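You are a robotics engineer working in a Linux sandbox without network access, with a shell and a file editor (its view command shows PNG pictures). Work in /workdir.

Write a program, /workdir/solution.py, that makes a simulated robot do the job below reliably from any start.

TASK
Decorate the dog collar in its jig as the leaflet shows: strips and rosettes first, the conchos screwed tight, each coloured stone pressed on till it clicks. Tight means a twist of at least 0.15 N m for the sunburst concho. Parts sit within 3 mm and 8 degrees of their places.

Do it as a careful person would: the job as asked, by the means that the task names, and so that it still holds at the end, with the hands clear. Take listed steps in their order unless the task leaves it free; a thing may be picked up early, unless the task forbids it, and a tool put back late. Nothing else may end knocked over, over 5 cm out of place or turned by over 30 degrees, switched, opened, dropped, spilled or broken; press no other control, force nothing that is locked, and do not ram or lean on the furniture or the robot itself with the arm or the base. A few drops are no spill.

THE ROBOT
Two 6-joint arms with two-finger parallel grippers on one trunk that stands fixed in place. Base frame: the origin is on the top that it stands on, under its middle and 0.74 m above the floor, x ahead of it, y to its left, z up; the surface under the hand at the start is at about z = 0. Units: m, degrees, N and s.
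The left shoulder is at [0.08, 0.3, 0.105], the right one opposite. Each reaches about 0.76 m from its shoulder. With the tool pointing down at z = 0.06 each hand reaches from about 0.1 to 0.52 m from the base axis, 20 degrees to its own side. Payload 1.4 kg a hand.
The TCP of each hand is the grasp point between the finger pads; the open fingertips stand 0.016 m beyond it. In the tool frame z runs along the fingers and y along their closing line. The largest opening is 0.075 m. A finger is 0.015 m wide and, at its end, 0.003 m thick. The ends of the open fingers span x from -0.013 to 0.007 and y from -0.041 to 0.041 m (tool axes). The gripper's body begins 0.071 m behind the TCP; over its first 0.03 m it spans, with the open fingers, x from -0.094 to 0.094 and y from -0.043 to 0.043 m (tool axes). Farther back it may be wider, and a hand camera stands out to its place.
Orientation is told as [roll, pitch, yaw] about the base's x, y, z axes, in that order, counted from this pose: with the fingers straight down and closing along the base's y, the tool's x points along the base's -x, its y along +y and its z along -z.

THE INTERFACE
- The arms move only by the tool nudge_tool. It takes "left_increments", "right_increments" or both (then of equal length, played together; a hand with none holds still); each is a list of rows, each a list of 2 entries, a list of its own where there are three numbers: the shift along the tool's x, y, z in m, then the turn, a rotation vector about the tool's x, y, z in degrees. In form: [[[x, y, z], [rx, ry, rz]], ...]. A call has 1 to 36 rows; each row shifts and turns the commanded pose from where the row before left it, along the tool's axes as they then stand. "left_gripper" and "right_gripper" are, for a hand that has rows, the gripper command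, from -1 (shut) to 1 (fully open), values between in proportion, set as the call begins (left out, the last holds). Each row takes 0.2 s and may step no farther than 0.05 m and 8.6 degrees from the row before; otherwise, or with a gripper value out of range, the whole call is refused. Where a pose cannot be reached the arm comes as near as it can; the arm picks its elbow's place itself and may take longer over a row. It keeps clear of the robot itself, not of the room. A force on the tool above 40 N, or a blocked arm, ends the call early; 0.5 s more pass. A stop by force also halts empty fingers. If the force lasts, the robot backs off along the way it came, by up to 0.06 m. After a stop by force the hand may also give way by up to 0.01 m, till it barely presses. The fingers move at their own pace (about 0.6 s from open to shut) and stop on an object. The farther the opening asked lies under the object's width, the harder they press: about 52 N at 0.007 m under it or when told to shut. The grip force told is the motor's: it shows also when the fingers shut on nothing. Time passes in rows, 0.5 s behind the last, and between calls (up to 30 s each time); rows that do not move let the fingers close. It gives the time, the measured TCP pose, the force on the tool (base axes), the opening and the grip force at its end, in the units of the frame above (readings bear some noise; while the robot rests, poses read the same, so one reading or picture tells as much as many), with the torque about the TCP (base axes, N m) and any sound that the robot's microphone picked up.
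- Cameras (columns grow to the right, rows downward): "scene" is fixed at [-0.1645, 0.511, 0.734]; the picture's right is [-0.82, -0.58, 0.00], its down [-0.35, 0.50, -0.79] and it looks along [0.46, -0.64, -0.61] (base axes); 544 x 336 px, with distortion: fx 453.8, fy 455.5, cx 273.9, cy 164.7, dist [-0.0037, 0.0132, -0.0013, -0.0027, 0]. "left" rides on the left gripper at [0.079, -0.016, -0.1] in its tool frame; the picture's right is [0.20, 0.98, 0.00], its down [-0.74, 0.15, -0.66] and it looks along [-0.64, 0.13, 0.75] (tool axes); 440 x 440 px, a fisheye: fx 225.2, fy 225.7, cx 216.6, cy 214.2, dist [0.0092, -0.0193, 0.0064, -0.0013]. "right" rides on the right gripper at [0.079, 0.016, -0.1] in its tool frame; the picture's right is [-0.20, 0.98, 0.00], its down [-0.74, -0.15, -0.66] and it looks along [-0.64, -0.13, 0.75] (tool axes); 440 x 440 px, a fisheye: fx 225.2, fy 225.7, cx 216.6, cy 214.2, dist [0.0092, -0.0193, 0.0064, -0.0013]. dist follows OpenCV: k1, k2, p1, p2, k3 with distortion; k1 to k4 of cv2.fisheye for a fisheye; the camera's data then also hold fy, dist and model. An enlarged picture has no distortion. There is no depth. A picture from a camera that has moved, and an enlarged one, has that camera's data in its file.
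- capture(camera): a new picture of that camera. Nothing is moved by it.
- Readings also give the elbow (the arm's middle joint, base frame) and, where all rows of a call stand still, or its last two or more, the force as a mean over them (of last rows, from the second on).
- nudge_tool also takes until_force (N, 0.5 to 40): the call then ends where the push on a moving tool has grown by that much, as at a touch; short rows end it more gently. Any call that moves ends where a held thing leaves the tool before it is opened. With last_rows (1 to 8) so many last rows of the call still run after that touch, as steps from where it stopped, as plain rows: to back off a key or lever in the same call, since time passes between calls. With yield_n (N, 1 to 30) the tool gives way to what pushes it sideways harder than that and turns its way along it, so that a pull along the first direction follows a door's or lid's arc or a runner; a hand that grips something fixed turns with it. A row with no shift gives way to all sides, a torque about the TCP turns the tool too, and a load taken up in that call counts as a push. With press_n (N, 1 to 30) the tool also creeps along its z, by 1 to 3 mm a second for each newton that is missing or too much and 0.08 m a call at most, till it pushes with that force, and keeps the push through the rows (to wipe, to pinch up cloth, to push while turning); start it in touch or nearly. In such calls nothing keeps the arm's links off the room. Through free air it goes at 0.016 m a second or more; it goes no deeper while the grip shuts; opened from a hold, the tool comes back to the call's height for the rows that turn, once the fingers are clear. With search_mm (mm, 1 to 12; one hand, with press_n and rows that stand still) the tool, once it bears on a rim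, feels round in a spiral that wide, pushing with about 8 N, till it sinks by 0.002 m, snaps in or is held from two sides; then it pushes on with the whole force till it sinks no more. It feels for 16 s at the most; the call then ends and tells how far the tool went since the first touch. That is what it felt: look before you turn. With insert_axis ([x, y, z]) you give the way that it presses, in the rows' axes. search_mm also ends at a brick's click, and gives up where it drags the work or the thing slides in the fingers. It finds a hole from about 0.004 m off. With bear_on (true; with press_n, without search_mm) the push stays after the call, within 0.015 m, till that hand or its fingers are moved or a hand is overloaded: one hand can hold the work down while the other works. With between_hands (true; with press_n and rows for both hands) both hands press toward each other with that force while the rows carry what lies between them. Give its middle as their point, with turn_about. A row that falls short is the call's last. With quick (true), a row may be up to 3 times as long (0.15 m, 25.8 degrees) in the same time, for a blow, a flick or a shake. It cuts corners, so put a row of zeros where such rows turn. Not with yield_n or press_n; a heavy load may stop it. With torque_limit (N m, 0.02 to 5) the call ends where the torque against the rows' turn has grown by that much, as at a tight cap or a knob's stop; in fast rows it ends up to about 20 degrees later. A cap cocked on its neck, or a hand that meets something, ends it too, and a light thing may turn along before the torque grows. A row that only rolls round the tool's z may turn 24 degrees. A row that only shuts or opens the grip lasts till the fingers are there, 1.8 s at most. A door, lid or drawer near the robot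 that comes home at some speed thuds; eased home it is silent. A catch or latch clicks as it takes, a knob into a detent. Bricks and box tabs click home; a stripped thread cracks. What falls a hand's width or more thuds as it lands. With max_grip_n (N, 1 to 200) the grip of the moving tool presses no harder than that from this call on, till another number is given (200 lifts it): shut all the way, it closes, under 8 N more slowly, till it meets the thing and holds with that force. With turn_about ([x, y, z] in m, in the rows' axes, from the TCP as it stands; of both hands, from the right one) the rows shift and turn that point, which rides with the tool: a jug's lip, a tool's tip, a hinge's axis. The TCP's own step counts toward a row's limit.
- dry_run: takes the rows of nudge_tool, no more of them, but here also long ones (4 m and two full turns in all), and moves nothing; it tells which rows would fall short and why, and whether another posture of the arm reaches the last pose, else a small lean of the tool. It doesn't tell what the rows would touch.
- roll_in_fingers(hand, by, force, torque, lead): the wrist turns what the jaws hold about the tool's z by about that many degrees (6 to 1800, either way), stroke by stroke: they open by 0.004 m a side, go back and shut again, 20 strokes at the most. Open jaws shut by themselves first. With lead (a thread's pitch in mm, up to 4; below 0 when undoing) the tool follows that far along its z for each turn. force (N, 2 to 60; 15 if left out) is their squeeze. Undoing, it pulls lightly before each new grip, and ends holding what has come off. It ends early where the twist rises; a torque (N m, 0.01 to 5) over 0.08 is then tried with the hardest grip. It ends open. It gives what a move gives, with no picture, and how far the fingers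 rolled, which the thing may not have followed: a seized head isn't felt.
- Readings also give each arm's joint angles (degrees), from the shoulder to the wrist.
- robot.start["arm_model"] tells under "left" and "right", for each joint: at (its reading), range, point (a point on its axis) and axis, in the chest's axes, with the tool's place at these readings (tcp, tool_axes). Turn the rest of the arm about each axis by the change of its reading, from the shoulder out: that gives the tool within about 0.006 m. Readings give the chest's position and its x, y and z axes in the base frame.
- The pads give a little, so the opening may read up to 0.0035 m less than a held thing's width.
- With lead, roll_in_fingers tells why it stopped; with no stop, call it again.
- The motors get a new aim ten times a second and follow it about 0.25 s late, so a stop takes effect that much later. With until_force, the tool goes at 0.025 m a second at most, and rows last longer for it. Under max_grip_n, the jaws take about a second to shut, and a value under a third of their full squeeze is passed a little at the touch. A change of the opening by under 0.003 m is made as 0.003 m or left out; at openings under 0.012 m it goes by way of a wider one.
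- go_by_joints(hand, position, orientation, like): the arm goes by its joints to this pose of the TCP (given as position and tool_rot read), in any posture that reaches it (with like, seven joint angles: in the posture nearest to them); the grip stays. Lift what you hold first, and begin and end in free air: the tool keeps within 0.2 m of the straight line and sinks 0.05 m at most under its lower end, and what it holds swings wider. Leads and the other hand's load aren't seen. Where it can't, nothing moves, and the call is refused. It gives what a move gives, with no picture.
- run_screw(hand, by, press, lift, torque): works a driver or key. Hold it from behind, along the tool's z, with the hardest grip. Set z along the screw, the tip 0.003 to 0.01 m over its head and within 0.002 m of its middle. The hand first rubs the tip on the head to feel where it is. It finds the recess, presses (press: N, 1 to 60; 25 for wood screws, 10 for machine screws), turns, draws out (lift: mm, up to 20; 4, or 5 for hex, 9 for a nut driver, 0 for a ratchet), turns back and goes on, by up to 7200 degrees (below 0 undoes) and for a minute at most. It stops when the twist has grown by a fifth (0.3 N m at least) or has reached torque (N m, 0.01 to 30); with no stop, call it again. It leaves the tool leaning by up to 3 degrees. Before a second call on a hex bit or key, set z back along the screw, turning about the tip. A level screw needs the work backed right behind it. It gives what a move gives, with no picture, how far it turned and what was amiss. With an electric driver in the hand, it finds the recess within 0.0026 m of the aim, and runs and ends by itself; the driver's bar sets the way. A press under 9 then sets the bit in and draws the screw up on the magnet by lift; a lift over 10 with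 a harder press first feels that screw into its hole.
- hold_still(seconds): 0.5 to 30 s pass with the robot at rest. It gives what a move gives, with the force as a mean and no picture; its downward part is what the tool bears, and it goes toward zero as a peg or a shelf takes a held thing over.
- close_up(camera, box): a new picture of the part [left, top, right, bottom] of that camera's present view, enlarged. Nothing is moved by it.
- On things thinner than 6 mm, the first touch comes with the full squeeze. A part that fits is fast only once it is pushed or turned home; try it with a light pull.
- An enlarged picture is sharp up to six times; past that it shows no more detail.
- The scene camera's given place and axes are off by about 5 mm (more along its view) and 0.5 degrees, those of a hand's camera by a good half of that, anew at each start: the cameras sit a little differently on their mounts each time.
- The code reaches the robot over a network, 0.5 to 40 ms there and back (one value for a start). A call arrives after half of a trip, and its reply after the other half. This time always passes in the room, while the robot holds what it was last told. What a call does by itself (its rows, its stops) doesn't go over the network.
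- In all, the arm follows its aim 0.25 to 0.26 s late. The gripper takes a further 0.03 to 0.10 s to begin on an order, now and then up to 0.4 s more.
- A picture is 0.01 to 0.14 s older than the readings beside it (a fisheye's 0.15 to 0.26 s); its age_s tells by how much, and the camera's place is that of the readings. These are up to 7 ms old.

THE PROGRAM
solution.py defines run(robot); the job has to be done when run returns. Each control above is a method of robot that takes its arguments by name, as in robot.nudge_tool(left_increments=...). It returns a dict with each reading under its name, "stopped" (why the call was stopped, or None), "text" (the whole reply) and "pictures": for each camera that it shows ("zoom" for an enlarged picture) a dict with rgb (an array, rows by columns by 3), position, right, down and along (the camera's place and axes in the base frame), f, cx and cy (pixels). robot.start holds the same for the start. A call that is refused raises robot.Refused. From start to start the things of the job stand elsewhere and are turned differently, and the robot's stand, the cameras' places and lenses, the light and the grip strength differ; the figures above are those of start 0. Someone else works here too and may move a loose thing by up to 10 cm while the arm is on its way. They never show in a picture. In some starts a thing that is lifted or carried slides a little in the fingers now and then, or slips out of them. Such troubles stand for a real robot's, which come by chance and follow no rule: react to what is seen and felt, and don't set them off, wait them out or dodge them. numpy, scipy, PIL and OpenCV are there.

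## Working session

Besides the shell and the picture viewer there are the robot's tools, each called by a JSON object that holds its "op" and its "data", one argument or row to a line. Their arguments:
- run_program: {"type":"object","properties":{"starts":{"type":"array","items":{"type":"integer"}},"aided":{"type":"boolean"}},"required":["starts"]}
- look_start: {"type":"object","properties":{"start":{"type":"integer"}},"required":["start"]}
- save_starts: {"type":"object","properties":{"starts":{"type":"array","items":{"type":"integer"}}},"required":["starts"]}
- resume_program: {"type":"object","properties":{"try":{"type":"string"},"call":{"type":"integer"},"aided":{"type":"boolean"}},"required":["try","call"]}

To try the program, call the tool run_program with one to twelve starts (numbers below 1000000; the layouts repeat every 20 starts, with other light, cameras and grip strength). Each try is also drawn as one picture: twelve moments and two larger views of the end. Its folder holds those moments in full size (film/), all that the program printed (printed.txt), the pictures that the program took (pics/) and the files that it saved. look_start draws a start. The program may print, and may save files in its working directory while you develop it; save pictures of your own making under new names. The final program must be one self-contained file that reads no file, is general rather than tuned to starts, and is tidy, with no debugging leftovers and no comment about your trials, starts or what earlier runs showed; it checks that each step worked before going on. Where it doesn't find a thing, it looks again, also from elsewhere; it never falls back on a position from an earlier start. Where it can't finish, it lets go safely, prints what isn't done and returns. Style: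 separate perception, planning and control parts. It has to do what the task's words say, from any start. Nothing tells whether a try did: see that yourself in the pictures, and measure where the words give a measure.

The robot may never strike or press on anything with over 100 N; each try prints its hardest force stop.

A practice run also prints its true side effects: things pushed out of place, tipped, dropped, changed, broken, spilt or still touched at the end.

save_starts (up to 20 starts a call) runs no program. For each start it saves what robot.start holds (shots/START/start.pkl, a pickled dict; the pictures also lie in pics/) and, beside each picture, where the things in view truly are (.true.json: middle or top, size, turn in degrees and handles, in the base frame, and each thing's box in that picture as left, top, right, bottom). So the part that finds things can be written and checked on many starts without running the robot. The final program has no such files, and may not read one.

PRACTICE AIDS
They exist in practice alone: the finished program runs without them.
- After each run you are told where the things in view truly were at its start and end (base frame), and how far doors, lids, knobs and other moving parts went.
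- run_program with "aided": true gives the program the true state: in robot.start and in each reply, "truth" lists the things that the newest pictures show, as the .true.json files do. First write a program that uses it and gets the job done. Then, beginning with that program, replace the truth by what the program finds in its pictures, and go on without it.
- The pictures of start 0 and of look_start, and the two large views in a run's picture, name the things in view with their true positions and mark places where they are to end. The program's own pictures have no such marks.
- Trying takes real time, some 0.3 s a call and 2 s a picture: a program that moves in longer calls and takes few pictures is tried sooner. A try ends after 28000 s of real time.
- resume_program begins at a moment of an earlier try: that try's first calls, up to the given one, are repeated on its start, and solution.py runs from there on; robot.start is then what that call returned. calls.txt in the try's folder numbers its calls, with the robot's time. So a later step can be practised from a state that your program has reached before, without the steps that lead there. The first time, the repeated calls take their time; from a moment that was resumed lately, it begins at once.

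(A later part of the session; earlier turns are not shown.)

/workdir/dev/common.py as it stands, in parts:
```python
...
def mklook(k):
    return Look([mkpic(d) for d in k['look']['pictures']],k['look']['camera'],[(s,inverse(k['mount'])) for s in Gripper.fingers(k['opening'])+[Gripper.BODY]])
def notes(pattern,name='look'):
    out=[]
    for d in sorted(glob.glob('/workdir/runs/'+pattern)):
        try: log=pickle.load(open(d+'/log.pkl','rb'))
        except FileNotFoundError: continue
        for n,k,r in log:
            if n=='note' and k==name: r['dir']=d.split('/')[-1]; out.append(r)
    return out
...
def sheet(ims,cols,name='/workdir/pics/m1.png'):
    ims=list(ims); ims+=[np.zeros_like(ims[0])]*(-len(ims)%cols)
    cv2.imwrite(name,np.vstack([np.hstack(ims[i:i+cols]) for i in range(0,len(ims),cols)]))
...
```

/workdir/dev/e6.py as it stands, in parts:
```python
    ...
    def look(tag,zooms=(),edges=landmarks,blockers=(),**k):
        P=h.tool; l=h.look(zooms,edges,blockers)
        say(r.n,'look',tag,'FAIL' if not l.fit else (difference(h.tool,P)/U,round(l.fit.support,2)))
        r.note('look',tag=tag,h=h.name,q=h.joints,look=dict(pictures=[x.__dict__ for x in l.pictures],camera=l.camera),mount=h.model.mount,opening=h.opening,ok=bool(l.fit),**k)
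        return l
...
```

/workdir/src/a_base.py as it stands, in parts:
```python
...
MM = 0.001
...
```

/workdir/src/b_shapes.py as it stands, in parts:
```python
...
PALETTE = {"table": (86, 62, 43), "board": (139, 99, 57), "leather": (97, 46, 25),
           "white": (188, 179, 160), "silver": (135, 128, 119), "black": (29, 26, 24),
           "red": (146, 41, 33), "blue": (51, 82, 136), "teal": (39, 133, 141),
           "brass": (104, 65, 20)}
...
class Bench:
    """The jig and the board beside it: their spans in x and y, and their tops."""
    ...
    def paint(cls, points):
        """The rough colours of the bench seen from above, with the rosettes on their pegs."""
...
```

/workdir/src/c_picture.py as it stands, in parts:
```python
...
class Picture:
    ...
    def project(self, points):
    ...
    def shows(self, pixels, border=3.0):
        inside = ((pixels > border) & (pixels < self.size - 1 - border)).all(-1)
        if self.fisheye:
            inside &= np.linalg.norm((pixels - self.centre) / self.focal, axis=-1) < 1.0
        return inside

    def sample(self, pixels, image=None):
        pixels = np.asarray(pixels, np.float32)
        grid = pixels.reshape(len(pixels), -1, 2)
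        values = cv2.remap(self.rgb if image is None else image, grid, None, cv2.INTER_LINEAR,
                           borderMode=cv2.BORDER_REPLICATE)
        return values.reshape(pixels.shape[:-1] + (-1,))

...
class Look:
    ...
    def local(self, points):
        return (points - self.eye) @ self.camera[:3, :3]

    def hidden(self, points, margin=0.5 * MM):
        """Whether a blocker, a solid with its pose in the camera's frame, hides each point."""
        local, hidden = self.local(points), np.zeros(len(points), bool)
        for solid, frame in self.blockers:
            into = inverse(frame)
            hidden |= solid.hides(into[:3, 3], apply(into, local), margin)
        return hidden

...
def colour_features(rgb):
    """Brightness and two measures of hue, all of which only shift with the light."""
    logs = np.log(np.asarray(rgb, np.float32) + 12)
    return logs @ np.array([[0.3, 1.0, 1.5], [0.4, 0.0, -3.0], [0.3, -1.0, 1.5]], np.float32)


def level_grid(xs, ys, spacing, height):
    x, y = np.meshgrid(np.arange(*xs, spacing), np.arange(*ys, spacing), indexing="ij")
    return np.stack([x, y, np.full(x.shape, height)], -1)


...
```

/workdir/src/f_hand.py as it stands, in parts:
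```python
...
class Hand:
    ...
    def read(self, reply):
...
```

View /workdir/start0/pics/000_scene.png

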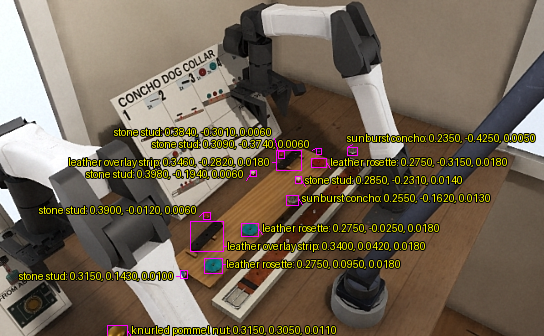

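```bash
cd /workdir && cat truth20.txt | cut -c1-700; cat dev/d1.py; cat dev/d2.py
```

```text
-- 0
   leather overlay strip (0.34, 0.042, 0.018) -87.0 0 [0.016, 0.019] 
   leather overlay strip (0.346, -0.282, 0.018) -90.0 0 [0.016, 0.019] 
   leather rosette (0.275, -0.315, 0.018) -90.0 0 [0.016, 0.019] 
   leather rosette (0.275, -0.025, 0.018) -90.0 0 [0.016, 0.019] 
   leather rosette (0.275, 0.095, 0.018) -90.0 0 [0.016, 0.019] 
   stone stud (0.285, -0.231, 0.014) -171.0 0 [0.008, 0.02] 
   stone stud (0.309, -0.374, 0.006) -79.0 0 [0.0, 0.012] 
   stone stud (0.315, 0.143, 0.01) 160.0 38 [-0.002, 0.021] 
   stone stud (0.384, -0.301, 0.006) -111.0 0 [0.0, 0.012] 
   stone stud (0.39, -0.012, 0.006) 142.0 0 [0.0, 0.012] 
   stone stud (0.398, -0.194, 0.006) -45.0 0 [0.0, 0.012] 
   sunburst concho (0.235, -0.425, 0.005) -144.0 0 [0.0, 0.011] 
   sunburst concho (0.255, -0.162, 0.013) 159.0 0 [0.008, 0.019] 
   sunburst concho (0.257, 0.239, 0.005) 98.0 0 [0.0, 0.011] 
   others [('knurled pommel nut', (0.315, 0.305, 0.011)), ('steel butt ring', (0.32, 0.38, 0.005))]
-- 1
   leather overlay strip (0.385, -0.135, 0.018) -90.0 0 [0.016, 0.019] 
   leather overlay strip (0.395, 0.209, 0.018) -94.0 0 [0.016, 0.019] 
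   leather rosette (0.325, -0.165, 0.018) -90.0 0 [0.016, 0.019] 
   leather rosette (0.325, 0.125, 0.018) -90.0 0 [0.016, 0.019] 
   leather rosette (0.325, 0.245, 0.018) -90.0 0 [0.016, 0.019] 
   stone stud (0.156, 0.174, 0.006) -171.0 0 [0.0, 0.012] 
   stone stud (0.303, -0.083, 0.014) -3.0 0 [0.008, 0.02] 
   stone stud (0.348, -0.026, 0.014) 173.0 0 [0.008, 0.02] 
   stone stud (0.351, -0.283, 0.006) 166.0 0 [0.0, 0.012] 
   stone stud (0.426, -0.051, 0.006) 78.0 0 [0.0, 0.012] 
   stone stud (0.44, -0.011, 0.006) 160.0 0 [0.0, 0.012] 
   sunburst concho (0.332, 0.358, 0.005) 3.0 0 [0.0, 0.011] 
   sunburst concho (0.448, -0.139, 0.005) -163.0 0 [0.0, 0.011] 
   sunburst concho (0.456, -0.218, 0.005) -40.0 0 [0.0, 0.011] 
   others [('knurled pommel nut', (0.365, 0.455, 0.011)), ('leather handle ring', (0.29, 0.475, 0.007))]
-- 2
   leather overlay strip (0.379, -0.234, 0.018) -83.0 0 [0.016, 0.019] 
   leather overlay strip (0.383, 0.051, 0.014) -82.0 6 [0.008, 0.021] 
   leather rosette (0.325, -0.265, 0.018) -90.0 0 [0.016, 0.019] 
   leather rosette (0.325, 0.025, 0.018) -90.0 0 [0.016, 0.019] 
   leather rosette (0.325, 0.145, 0.018) -90.0 0 [0.016, 0.019] 
   stone stud (0.289, -0.219, 0.006) 2.0 0 [0.0, 0.012] 
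   stone stud (0.344, -0.339, 0.006) 151.0 0 [0.0, 0.012] 
   stone stud (0.36, -0.031, 0.014) -167.0 0 [0.008, 0.02] 
   stone stud (0.445, -0.225, 0.006) -60.0 0 [0.0, 0.012] 
   stone stud (0.453, 0.016, 0.006) -134.0 0 [0.0, 0.012] 
   stone stud (0.46, 0.156, 0.006) 47.0 0 [0.0, 0.012] 
   sunburst concho (0.333, 0.258, 0.005) -148.0 0 [0.0, 0.011] 
   sunburst concho (0.336, -0.14, 0.013) -87.0 0 [0.008, 0.019] 
   sunburst concho (0.341, -0.075, 0.013) -30.0 0 [0.008, 0.019] 
   others [('knurled pommel nut', (0.365, 0.355, 0.011)), ('leather handle ring', (0.29, 0.375, 0.007))]
-- 3
   leather overlay strip (0.334, 0.009, 0.018) -89.0 0 [0.016, 0.019] 
   leather overlay strip (0.337, -0.335, 0.018) -82.0 0 [0.016, 0.019] 
   leather rosette (0.275, -0.365, 0.018) -90.0 0 [0.016, 0.019] 
   leather rosette (0.275, -0.075, 0.018) -90.0 0 [0.016, 0.019] 
   leather rosette (0.275, 0.045, 0.018) -90.0 0 [0.016, 0.019] 
   stone stud (0.134, -0.032, 0.006) -23.0 0 [0.0, 0.012] 
   stone stud (0.266, -0.234, 0.014) -159.0 0 [0.008, 0.02] 
   stone stud (0.303, -0.249, 0.014) 28.0 0 [0.008, 0.02] 
   stone stud (0.306, -0.134, 0.014) 160.0 0 [0.008, 0.02] 
   stone stud (0.398, -0.097, 0.006) 107.0 0 [0.0, 0.012] 
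   stone stud (0.412, 0.076, 0.006) 159.0 0 [0.0, 0.012] 
   sunburst concho (0.306, -0.461, 0.005) 116.0 0 [0.0, 0.011] 
   sunburst concho (0.381, -0.226, 0.005) 68.0 0 [0.0, 0.011] 
   sunburst concho (0.395, -0.036, 0.005) -111.0 0 [0.0, 0.011] 
   others [('knurled pommel nut', (0.315, 0.255, 0.011)), ('steel butt ring', (0.32, 0.33, 0.005))]
-- 4
   leather overlay strip (0.354, -0.151, 0.01) -97.0 0 [0.008, 0.011] 
   leather overlay strip (0.397, 0.115, 0.018) -90.0 0 [0.016, 0.019] 
   leather rosette (0.325, -0.265, 0.018) -90.0 0 [0.016, 0.019] 
   leather rosette (0.325, 0.025, 0.018) -90.0 0 [0.016, 0.019] 
   leather rosette (0.325, 0.145, 0.018) -90.0 0 [0.016, 0.019] 
   stone stud (0.152, -0.105, 0.006) -76.0 0 [0.0, 0.012] 
   stone stud (0.343, 0.239, 0.006) -106.0 0 [0.0, 0.012] 
   stone stud (0.36, -0.055, 0.014) 130.0 0 [0.008, 0.02] 
   stone stud (0.434, -0.136, 0.006) -174.0 0 [0.0, 0.012] 
   stone stud (0.444, 0.07, 0.006) 74.0 0 [0.0, 0.012] 
   stone stud (0.451, 0.032, 0.006) -84.0 0 [0.0, 0.012] 
   sunburst concho (0.275, 0.232, 0.005) 3.0 0 [0.0, 0.011] 
   sunburst concho (0.451, -0.32, 0.005) -149.0 0 [0.0, 0.011] 
   sunburst concho (0.455, -0.256, 0.005) -155.0 0 [0.0, 0.011] 
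   others [('knurled pommel nut', (0.365, 0.355, 0.011)), ('leather handle ring', (0.29, 0.375, 0.007))]
-- 5
   leather overlay strip (0.325, -0.384, 0.018) -85.0 0 [0.016, 0.019] 
   leather overlay strip (0.335, -0.035, 0.018) -90.0 0 [0.016, 0.019] 
   leather rosette (0.275, -0.415, 0.018) -90.0 0 [0.016, 0.019] 
   leather rosette (0.275, -0.125, 0.018) -90.0 0 [0.016, 0.019] 
   leather rosette (0.275, -0.005, 0.018) -90.0 0 [0.016, 0.019] 
   stone stud (0.241, -0.245, 0.006) -144.0 0 [0.0, 0.012] 
   stone stud (0.281, -0.233, 0.014) -134.0 0 [0.008, 0.02] 
   stone stud (0.357, -0.485, 0.006) 59.0 0 [0.0, 0.012] 
   stone stud (0.369, -0.206, 0.01) 28.0 35 [-0.001, 0.021] 
   stone stud (0.406, -0.215, 0.006) -4.0 0 [0.0, 0.012] 
   stone stud (0.413, -0.113, 0.006) -177.0 0 [0.0, 0.012] 
   sunburst concho (0.248, -0.473, 0.005) -84.0 0 [0.0, 0.011] 
   sunburst concho (0.318, -0.18, 0.013) 116.0 0 [0.008, 0.019] 
   sunburst concho (0.406, -0.281, 0.005) 155.0 0 [0.0, 0.011] 
   others [('knurled pommel nut', (0.315, 0.205, 0.011)), ('steel butt ring', (0.32, 0.28, 0.005))]
-- 6
   leather overlay strip (0.357, -0.07, 0.01) -99.0 0 [0.008, 0.011] 
   leather overlay strip (0.375, 0.209, 0.018) -86.0 0 [0.016, 0.019] 
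   leather rosette (0.325, -0.165, 0.018) -90.0 0 [0.016, 0.019] 
   leather rosette (0.325, 0.125, 0.018) -90.0 0 [0.016, 0.019] 
   leather rosette (0.325, 0.245, 0.018) -90.0 0 [0.016, 0.019] 
   stone stud (0.284, 0.079, 0.006) -84.0 165 [-0.003, 0.015] 
   stone stud (0.376, 0.096, 0.014) -102.0 0 [0.008, 0.02] 
   stone stud (0.395, 0.038, 0.014) -136.0 0 [0.008, 0.02] 
   stone stud (0.408, -0.281, 0.006) -11.0 0 [0.0, 0.012] 
   stone stud (0.433, -0.09, 0.006) 35.0 0 [0.0, 0.012] 
   stone stud (0.452, -0.026, 0.006) 7.0 0 [0.0, 0.012] 
   sunburst concho (0.292, -0.091, 0.01) 27.0 24 [-0.002, 0.023] 
   sunburst concho (0.359, -0.235, 0.005) -131.0 0 [0.0, 0.011] 
   sunburst concho (0.431, 0.223, 0.005) -69.0 0 [0.0, 0.011] 
   others [('knurled pommel nut', (0.365, 0.455, 0.011)), ('leather handle ring', (0.29, 0.475, 0.007))]
-- 7
   leather overlay strip (0.335, -0.073, 0.01) -92.0 0 [0.008, 0.011] 
   leather overlay strip (0.335, 0.165, 0.018) -90.0 0 [0.016, 0.019] 
   leather rosette (0.275, -0.215, 0.018) -90.0 0 [0.016, 0.019] 
   leather rosette (0.275, 0.075, 0.018) -90.0 0 [0.016, 0.019] 
   leather rosette (0.275, 0.195, 0.018) -90.0 0 [0.016, 0.019] 
   stone stud (0.243, 0.263, 0.006) 116.0 0 [0.0, 0.012] 
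   stone stud (0.256, -0.15, 0.014) -147.0 0 [0.008, 0.02] 
   stone stud (0.378, -0.102, 0.006) 158.0 0 [0.0, 0.012] 
   stone stud (0.393, 0.158, 0.006) 1.0 0 [0.0, 0.012] 
   stone stud (0.399, -0.227, 0.006) 16.0 0 [0.0, 0.012] 
   stone stud (0.401, 0.047, 0.006) -50.0 0 [0.0, 0.012] 
   sunburst concho (0.236, -0.344, 0.005) -37.0 0 [0.0, 0.011] 
   sunburst concho (0.256, -0.046, 0.013) 176.0 0 [0.008, 0.019] 
   others [('knurled pommel nut', (0.315, 0.405, 0.011)), ('leather handle ring', (0.24, 0.425, 0.007)), ('steel butt ring', (0.32, 0.48, 0.005))]
-- 8
   leather overlay strip (0.337, -0.283, 0.018) -87.0 0 [0.016, 0.019] 
   leather overlay strip (0.337, 0.062, 0.018) -86.0 0 [0.016, 0.019] 
   leather rosette (0.275, -0.315, 0.018) -90.0 0 [0.016, 0.019] 
   leather rosette (0.275, -0.025, 0.018) -90.0 0 [0.016, 0.019] 
   leather rosette (0.275, 0.095, 0.018) -90.0 0 [0.016, 0.019] 
   stone stud (0.236, -0.118, 0.006) 113.0 0 [0.0, 0.012] 
   stone stud (0.296, -0.188, 0.014) 171.0 0 [0.008, 0.02] 
   stone stud (0.315, -0.11, 0.014) -177.0 0 [0.008, 0.02] 
   stone stud (0.392, -0.126, 0.006) -86.0 0 [0.0, 0.012] 
   stone stud (0.404, 0.016, 0.006) -138.0 0 [0.0, 0.012] 
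   stone stud (0.407, -0.067, 0.006) 59.0 0 [0.0, 0.012] 
   sunburst concho (0.137, 0.187, 0.005) -102.0 0 [0.0, 0.011] 
   sunburst concho (0.295, -0.43, 0.005) -9.0 0 [0.0, 0.011] 
   sunburst concho (0.398, -0.281, 0.005) 53.0 0 [0.0, 0.011] 
   others [('knurled pommel nut', (0.315, 0.305, 0.011)), ('steel butt ring', (0.32, 0.38, 0.005))]
-- 9
   leather overlay strip (0.384, -0.008, 0.017) -87.0 9 [0.008, 0.026] 
   leather overlay strip (0.386, -0.281, 0.015) -92.0 7 [0.008, 0.022] 
   leather rosette (0.325, -0.365, 0.018) -90.0 0 [0.016, 0.019] 
   leather rosette (0.325, -0.075, 0.018) -90.0 0 [0.016, 0.019] 
   leather rosette (0.325, 0.045, 0.018) -90.0 0 [0.016, 0.019] 
   stone stud (0.174, -0.145, 0.006) -178.0 0 [0.0, 0.012] 
   stone stud (0.193, -0.448, 0.006) -27.0 0 [0.0, 0.012] 
   stone stud (0.347, -0.252, 0.014) -11.0 0 [0.008, 0.02] 
   stone stud (0.368, -0.145, 0.014) -163.0 0 [0.008, 0.02] 
   stone stud (0.429, -0.441, 0.006) -71.0 0 [0.0, 0.012] 
   stone stud (0.446, -0.296, 0.006) -23.0 0 [0.0, 0.012] 
   sunburst concho (0.303, -0.167, 0.013) -136.0 0 [0.008, 0.019] 
   sunburst concho (0.404, -0.099, 0.013) -105.0 0 [0.008, 0.019] 
   sunburst concho (0.452, -0.209, 0.005) 85.0 0 [0.0, 0.011] 
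   others [('knurled pommel nut', (0.365, 0.255, 0.011)), ('steel butt ring', (0.37, 0.33, 0.005))]
-- 10
   leather overlay strip (0.328, -0.201, 0.01) -91.0 0 [0.008, 0.011] 
   leather overlay strip (0.336, 0.057, 0.018) -86.0 0 [0.016, 0.019] 
   leather rosette (0.275, -0.315, 0.018) -90.0 0 [0.016, 0.019] 
   leather rosette (0.275, -0.025, 0.018) -90.0 0 [0.016, 0.019] 
   leather rosette (0.275, 0.095, 0.018) -90.0 0 [0.016, 0.019] 
   stone stud (0.124, -0.036, 0.006) -65.0 0 [0.0, 0.012] 
   stone stud (0.301, 0.205, 0.006) -89.0 0 [0.0, 0.012] 
   stone stud (0.377, 0.046, 0.006) 93.0 0 [0.0, 0.012] 
   stone stud (0.397, -0.031, 0.006) 61.0 0 [0.0, 0.012] 
   stone stud (0.408, -0.116, 0.006) -77.0 0 [0.0, 0.012] 
   stone stud (0.412, -0.308, 0.006) -39.0 0 [0.0, 0.012] 
   sunburst concho (0.261, -0.099, 0.013) 128.0 0 [0.008, 0.019] 
   sunburst concho (0.276, -0.23, 0.013) -105.0 0 [0.008, 0.019] 
   others [('knurled pommel nut', (0.315, 0.305, 0.011)), ('leather handle ring', (0.24, 0.325, 0.007)), ('steel butt ring', (0.32, 0.38, 0.005))]
-- 11
   leather overlay strip (0.335, -0.185, 0.018) -90.0 0 [0.016, 0.019] 
   leather overlay strip (0.335, 0.165, 0.018) -90.0 0 [0.016, 0.019] 
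   leather rosette (0.275, -0.215, 0.018) -90.0 0 [0.016, 0.019] 
   leather rosette (0.275, 0.075, 0.018) -90.0 0 [0.016, 0.019] 
   leather rosette (0.275, 0.195, 0.018) -90.0 0 [0.016, 0.019] 
   stone stud (0.247, 0.242, 0.006) -12.0 0 [0.0, 0.012] 
   stone stud (0.307, -0.109, 0.014) 4.0 0 [0.008, 0.02] 
   stone stud (0.309, -0.324, 0.006) -66.0 0 [0.0, 0.012] 
   stone stud (0.33, -0.283, 0.006) 6.0 0 [0.0, 0.012] 
   stone stud (0.395, -0.002, 0.006) -179.0 0 [0.0, 0.012] 
   stone stud (0.401, -0.196, 0.006) -164.0 0 [0.0, 0.012] 
   sunburst concho (0.257, -0.349, 0.005) 88.0 0 [0.0, 0.011] 
   sunburst concho (0.323, -0.044, 0.013) -93.0 0 [0.008, 0.019] 
   sunburst concho (0.329, 0.057, 0.013) -19.0 0 [0.008, 0.019] 
   others [('knurled pommel nut', (0.315, 0.405, 0.011)), ('steel butt ring', (0.32, 0.48, 0.005))]
-- 12
   leather overlay strip (0.38, -0.13, 0.015) -93.0 7 [0.008, 0.022] 
   leather overlay strip (0.381, 0.141, 0.017) -93.0 9 [0.008, 0.026] 
   leather rosette (0.325, -0.215, 0.018) -90.0 0 [0.016, 0.019] 
   leather rosette (0.325, 0.075, 0.018) -90.0 0 [0.016, 0.019] 
   leather rosette (0.325, 0.195, 0.018) -90.0 0 [0.016, 0.019] 
   stone stud (0.188, -0.322, 0.006) -121.0 0 [0.0, 0.012] 
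   stone stud (0.31, -0.351, 0.006) 124.0 0 [0.0, 0.012] 
   stone stud (0.371, 0.306, 0.006) -36.0 0 [0.0, 0.012] 
   stone stud (0.43, -0.015, 0.006) 49.0 0 [0.0, 0.012] 
   stone stud (0.438, 0.072, 0.006) 9.0 0 [0.0, 0.012] 
   stone stud (0.439, -0.119, 0.006) 81.0 0 [0.0, 0.012] 
   sunburst concho (0.306, 0.275, 0.005) -4.0 0 [0.0, 0.011] 
   sunburst concho (0.324, -0.107, 0.013) -84.0 0 [0.008, 0.019] 
   sunburst concho (0.337, -0.025, 0.013) -113.0 0 [0.008, 0.019] 
   others [('knurled pommel nut', (0.365, 0.405, 0.011)), ('leather handle ring', (0.29, 0.425, 0.007))]
-- 13
   leather overlay strip (0.339, -0.187, 0.018) -84.0 0 [0.016, 0.019] 
   leather overlay strip (0.339, 0.157, 0.018) -93.0 0 [0.016, 0.019] 
   leather rosette (0.275, -0.215, 0.018) -90.0 0 [0.016, 0.019] 
   leather rosette (0.275, 0.075, 0.018) -90.0 0 [0.016, 0.019] 
   leather rosette (0.275, 0.195, 0.018) -90.0 0 [0.016, 0.019] 
   stone stud (0.238, 0.143, 0.006) 21.0 0 [0.0, 0.012] 
   stone stud (0.268, 0.289, 0.006) 144.0 0 [0.0, 0.012] 
   stone stud (0.303, -0.092, 0.014) -70.0 0 [0.008, 0.02] 
   stone stud (0.391, 0.166, 0.006) 57.0 0 [0.0, 0.012] 
   stone stud (0.4, -0.27, 0.006) 126.0 0 [0.0, 0.012] 
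   stone stud (0.409, 0.042, 0.006) -10.0 0 [0.0, 0.012] 
   sunburst concho (0.247, -0.044, 0.012) -47.0 36 [-0.003, 0.028] 
   sunburst concho (0.326, 0.304, 0.005) -75.0 0 [0.0, 0.011] 
   sunburst concho (0.398, -0.156, 0.005) -14.0 0 [0.0, 0.011] 
   others [('knurled pommel nut', (0.315, 0.405, 0.011)), ('steel butt ring', (0.32, 0.48, 0.005))]
-- 14
   leather overlay strip (0.349, -0.149, 0.01) -84.0 0 [0.008, 0.011] 
   leather overlay strip (0.385, 0.115, 0.018) -90.0 0 [0.016, 0.019] 
   leather rosette (0.325, -0.265, 0.018) -90.0 0 [0.016, 0.019] 
   leather rosette (0.325, 0.025, 0.018) -90.0 0 [0.016, 0.019] 
   leather rosette (0.325, 0.145, 0.018) -90.0 0 [0.016, 0.019] 
   stone stud (0.286, -0.185, 0.006) -161.0 0 [0.0, 0.012] 
   stone stud (0.405, -0.389, 0.006) -86.0 0 [0.0, 0.012] 
   stone stud (0.405, 0.193, 0.01) 123.0 38 [-0.002, 0.021] 
   stone stud (0.442, -0.013, 0.006) 130.0 0 [0.0, 0.012] 
   stone stud (0.447, -0.117, 0.006) -177.0 0 [0.0, 0.012] 
   stone stud (0.462, 0.08, 0.006) -101.0 0 [0.0, 0.012] 
   sunburst concho (0.19, 0.256, 0.005) -98.0 0 [0.0, 0.011] 
   sunburst concho (0.334, -0.318, 0.009) -118.0 19 [-0.001, 0.02] 
   sunburst concho (0.436, -0.208, 0.005) 48.0 0 [0.0, 0.011] 
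   others [('knurled pommel nut', (0.365, 0.355, 0.011)), ('leather handle ring', (0.29, 0.375, 0.007))]
-- 15
   leather overlay strip (0.375, 0.214, 0.018) -91.0 0 [0.016, 0.019] 
   leather overlay strip (0.381, -0.129, 0.018) -90.0 0 [0.016, 0.019] 
   leather rosette (0.325, -0.165, 0.018) -90.0 0 [0.016, 0.019] 
   leather rosette (0.325, 0.125, 0.018) -90.0 0 [0.016, 0.019] 
   leather rosette (0.325, 0.245, 0.018) -90.0 0 [0.016, 0.019] 
   stone stud (0.369, -0.213, 0.01) -149.0 40 [-0.002, 0.022] 
   stone stud (0.404, -0.026, 0.014) -50.0 0 [0.008, 0.02] 
   stone stud (0.458, -0.188, 0.006) 5.0 0 [0.0, 0.012] 
   stone stud (0.459, -0.026, 0.006) -59.0 0 [0.0, 0.012] 
   stone stud (0.461, -0.094, 0.006) 18.0 0 [0.0, 0.012] 
   stone stud (0.465, 0.075, 0.006) 99.0 0 [0.0, 0.012] 
   sunburst concho (0.163, -0.213, 0.005) 45.0 0 [0.0, 0.011] 
   sunburst concho (0.28, 0.351, 0.005) 31.0 0 [0.0, 0.011] 
   sunburst concho (0.314, -0.058, 0.013) -127.0 0 [0.008, 0.019] 
   others [('knurled pommel nut', (0.365, 0.455, 0.011)), ('leather handle ring', (0.29, 0.475, 0.007))]
-- 16
   leather overlay strip (0.376, -0.338, 0.018) -88.0 0 [0.016, 0.019] 
   leather overlay strip (0.395, -0.014, 0.018) -87.0 0 [0.016, 0.019] 
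   leather rosette (0.325, -0.365, 0.018) -90.0 0 [0.016, 0.019] 
   leather rosette (0.325, -0.075, 0.018) -90.0 0 [0.016, 0.019] 
   leather rosette (0.325, 0.045, 0.018) -90.0 0 [0.016, 0.019] 
   stone stud (0.178, -0.226, 0.006) 9.0 0 [0.0, 0.012] 
   stone stud (0.243, 0.15, 0.006) -42.0 0 [0.0, 0.012] 
   stone stud (0.444, -0.112, 0.006) -34.0 0 [0.0, 0.012] 
   stone stud (0.447, -0.002, 0.006) 54.0 0 [0.0, 0.012] 
   stone stud (0.461, -0.217, 0.006) -180.0 0 [0.0, 0.012] 
   stone stud (0.465, -0.367, 0.006) 10.0 0 [0.0, 0.012] 
   sunburst concho (0.371, -0.145, 0.013) 51.0 0 [0.008, 0.019] 
   sunburst concho (0.432, -0.302, 0.005) 37.0 0 [0.0, 0.011] 
   sunburst concho (0.433, 0.11, 0.005) -132.0 0 [0.0, 0.011] 
   others [('knurled pommel nut', (0.365, 0.255, 0.011)), ('steel butt ring', (0.37, 0.33, 0.005))]
-- 17
   leather overlay strip (0.339, -0.082, 0.01) -86.0 0 [0.008, 0.011] 
   leather overlay strip (0.382, 0.213, 0.018) -95.0 0 [0.016, 0.019] 
   leather rosette (0.325, -0.165, 0.018) -90.0 0 [0.016, 0.019] 
   leather rosette (0.325, 0.125, 0.018) -90.0 0 [0.016, 0.019] 
   leather rosette (0.325, 0.245, 0.018) -90.0 0 [0.016, 0.019] 
   stone stud (0.181, -0.104, 0.006) 125.0 0 [0.0, 0.012] 
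   stone stud (0.339, 0.304, 0.006) -174.0 0 [0.0, 0.012] 
   stone stud (0.364, -0.232, 0.006) 67.0 0 [0.0, 0.012] 
   stone stud (0.376, 0.099, 0.014) 2.0 0 [0.008, 0.02] 
   stone stud (0.451, 0.018, 0.006) -89.0 0 [0.0, 0.012] 
   stone stud (0.456, 0.077, 0.006) 140.0 0 [0.0, 0.012] 
   sunburst concho (0.316, 0.354, 0.005) -163.0 0 [0.0, 0.011] 
   sunburst concho (0.447, -0.155, 0.005) 65.0 0 [0.0, 0.011] 
   sunburst concho (0.45, -0.063, 0.005) -178.0 0 [0.0, 0.011] 
   others [('knurled pommel nut', (0.365, 0.455, 0.011)), ('leather handle ring', (0.29, 0.475, 0.007))]
-- 18
   leather overlay strip (0.38, 0.169, 0.018) -89.0 0 [0.016, 0.019] 
   leather overlay strip (0.387, -0.188, 0.018) -92.0 0 [0.016, 0.019] 
   leather rosette (0.325, -0.215, 0.018) -90.0 0 [0.016, 0.019] 
   leather rosette (0.325, 0.075, 0.018) -90.0 0 [0.016, 0.019] 
   leather rosette (0.325, 0.195, 0.018) -90.0 0 [0.016, 0.019] 
   stone stud (0.159, -0.043, 0.006) -137.0 0 [0.0, 0.012] 
   stone stud (0.294, -0.312, 0.006) 56.0 0 [0.0, 0.012] 
   stone stud (0.361, 0.028, 0.014) -126.0 0 [0.008, 0.02] 
   stone stud (0.371, 0.083, 0.014) 9.0 0 [0.008, 0.02] 
   stone stud (0.44, -0.013, 0.006) 175.0 0 [0.0, 0.012] 
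   stone stud (0.454, 0.028, 0.006) 84.0 0 [0.0, 0.012] 
   sunburst concho (0.346, -0.101, 0.013) -104.0 0 [0.008, 0.019] 
   sunburst concho (0.448, -0.196, 0.005) 71.0 0 [0.0, 0.011] 
   sunburst concho (0.449, 0.13, 0.005) -103.0 0 [0.0, 0.011] 
   others [('knurled pommel nut', (0.365, 0.405, 0.011)), ('leather handle ring', (0.29, 0.425, 0.007))]
-- 19
   leather overlay strip (0.375, -0.28, 0.015) -94.0 7 [0.008, 0.022] 
   leather overlay strip (0.385, 0.015, 0.018) -90.0 0 [0.016, 0.019] 
   leather rosette (0.325, -0.365, 0.018) -90.0 0 [0.016, 0.019] 
   leather rosette (0.325, -0.075, 0.018) -90.0 0 [0.016, 0.019] 
   leather rosette (0.325, 0.045, 0.018) -90.0 0 [0.016, 0.019] 
   stone stud (0.328, -0.446, 0.006) 23.0 0 [0.0, 0.012] 
   stone stud (0.409, 0.109, 0.006) 106.0 0 [0.0, 0.012] 
   stone stud (0.431, -0.126, 0.006) 59.0 0 [0.0, 0.012] 
   stone stud (0.46, -0.074, 0.006) -168.0 0 [0.0, 0.012] 
   stone stud (0.466, -0.176, 0.006) -98.0 0 [0.0, 0.012] 
   stone stud (0.494, -0.407, 0.006) 44.0 0 [0.0, 0.012] 
   sunburst concho (0.296, 0.159, 0.005) 105.0 0 [0.0, 0.011] 
   sunburst concho (0.301, -0.187, 0.013) -120.0 0 [0.008, 0.019] 
   sunburst concho (0.457, -0.33, 0.005) 109.0 0 [0.0, 0.011] 
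   others [('knurled pommel nut', (0.365, 0.255, 0.011)), ('steel butt ring', (0.37, 0.33, 0.005))]
exec(open('/workdir/dev/common.py').read())
from scipy.ndimage import median_filter, maximum_filter, gaussian_filter
KINDS={'stone stud':'stone','sunburst concho':'concho','leather rosette':'rosette','leather overlay strip':'strip'}
def salience(look,W=(0.5,1.0,0.6)):
    spacing,picture=2*MM,look.pictures[0]
    grid=level_grid((-0.14,0.29),(-0.44,0.38),spacing,0.012)
    pixels=picture.project(look.local(grid))
    shown=picture.shows(pixels)&~look.hidden(grid.reshape(-1,3),4*MM).reshape(grid.shape[:2])&(np.linalg.norm(grid-look.eye,axis=-1)<0.42)
    view=colour_features(picture.sample(pixels))*np.float32(W)
    odd=np.zeros_like(view)
    for row,seen,out in zip(view,shown,odd):
        if seen.sum()>20: out[seen]=row[seen]-median_filter(row[seen],(45,1),mode='mirror')
    score=np.linalg.norm(gaussian_filter(odd,(1.3,1.3,0)),axis=-1)
    return grid,score,shown,view
if __name__=='__main__':
    ims=[]
    for k in notes('016_start46')[0:8:3]+notes('017_start53')[1:8:3]+notes('016_start41')[2:8:3]:
        l=mklook(k); t=time.time(); g,s,shown,v=salience(l); t=time.time()-t
        a=l.pictures[0].sample(l.pictures[0].project(l.local(g)))*shown[...,None]
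        ims+=[a[:,:,::-1].astype(np.uint8),cv2.applyColorMap(np.clip(s*255,0,255).astype(np.uint8),cv2.COLORMAP_INFERNO)]
    print(t); sheet(ims,4)
exec(open('/workdir/dev/common.py').read())
KINDS={'stone stud':'stone','sunburst concho':'concho','leather rosette':'rosette','leather overlay strip':'strip'}
def fit_part(looks, shape, frame, covariance, reaches):
    pivot = apply(frame, shape.HEIGHT / 2 * UP)
    fit = fit_edges(looks, lambda eye: shape.edges(apply(inverse(frame), eye)).moved(frame), pivot, covariance, np.array(reaches)*MM)
    return fit.motion @ frame, fit
S={}
def add(n,l,i,P):
    p=l.pictures[i]; P=P[~l.hidden(P,0.004)]; px=p.project(l.local(P)); px=px[p.shows(px)]
    if len(px)>3: S.setdefault(n,[]).append(np.median(colour_features(p.sample(px)),0))
for k in notes('01[67]*'):
    l=mklook(k); org=k['org']
    add('jig',l,0,np.array([[x,y,0.0166] for x in(-.027,.027) for y in np.arange(-.25,.25,.02)]))
    add('board',l,0,np.array([[0.11,y,0.008] for y in np.arange(-.25,.23,.02)]))
    add('table',l,0,np.array([[x,y,0.0] for x in(-.06,.19) for y in np.arange(-.25,.23,.02)]))
    add('collar',l,0,np.array([[0.009,y,0.014] for y in np.arange(-.22,.15,.02)]))
    for i,t in enumerate(k['zoomed']):
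        if t['tilt']>3: continue
        c=np.array(t['centre'])-org; kind=KINDS[t['name']]; F=pose([c[0],c[1],t['foot_top_z'][0]]); li=Look([l.pictures[i+1]],l.camera,l.blockers)
        if kind=='stone':
            f=colour_features(li.pictures[0].sample(li.pictures[0].project(l.local(apply(F,circle(.002,.0115,8)))))).mean(0)
            col='blue' if f[1]<-0.4 else 'red' if f[2]>0.8 else 'white'
            F,fit=fit_part([li],Stone(col),F,spread([2*MM,2*MM,0.3*MM],0.3*DEG),(3,2,1,.5,.3))
            add(col,l,i+1,apply(F,circle(.004,.011,12))); add('wide '+col,l,0,apply(F,circle(.002,.0115,12)))
            R=circle(.008,.004,24); R=R[((apply(inverse(F),l.eye)-R)*R*[1,1,0]).sum(1)>0.0004]; add('brass wall',l,i+1,apply(F,R)); add('brass top',l,i+1,apply(F,circle(.0075,.0075,24)))
        elif kind=='concho': add('silver',l,i+1,apply(F,circle(.008,.010,25))); add('wide silver',l,0,apply(F,circle(.007,.010,25)))
        elif kind=='rosette': add('ros red' if c[1]<0 else 'teal',l,i+1,apply(F,circle(.01,.003,25)))
        else: add('black',l,0,apply(F,circle(.007,.003,25)))
for n,v in S.items(): v=np.array(v); print('%-12s'%n,len(v),*[np.percentile(v[:,j],[0,5,50,95,100]) for j in range(3)])
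```

```bash
cd /workdir && cat > dev/d3.py <<'EOF'
exec(open('/workdir/dev/common.py').read())
KINDS={'stone stud':'stone','sunburst concho':'concho','leather rosette':'rosette','leather overlay strip':'strip'}
def classes(look):
    spacing,picture=2*MM,look.pictures[0]
    grid=level_grid((-0.15,0.31),(-0.45,0.38),spacing,0.012)
    pixels=picture.project(look.local(grid))
    shown=picture.shows(pixels)&(np.linalg.norm(grid-look.eye,axis=-1)<0.38)
    shown[shown]=~look.hidden(grid[shown],4*MM)
    view=colour_features(picture.sample(pixels))
    view-=np.median((view-colour_features(Bench.paint(grid)))[shown],axis=0)
    pal=colour_features(np.array(list(PALETTE.values())))
    d=np.linalg.norm((view[:,:,None]-pal)*[0.45,1,0.6],axis=-1)
    return grid,d.argmin(-1),shown
if __name__=='__main__':
    ims=[]; P=np.array(list(PALETTE.values()),np.uint8); P[-1]=(255,220,0)
    for k in notes('016_start46')[0:8:3]+notes('017_start53')[1:8:3]+notes('016_start41')[2:8:3]:
        l=mklook(k); t=time.time(); g,c,shown=classes(l); t=time.time()-t
        a=l.pictures[0].sample(l.pictures[0].project(l.local(g)))*shown[...,None]
        ims+=[a[:,:,::-1].astype(np.uint8),(P[c]*shown[...,None])[:,:,::-1]]
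    print(t); sheet(ims,4)
EOF
python3 dev/d3.py
```

```text
0.10274863243103027
```

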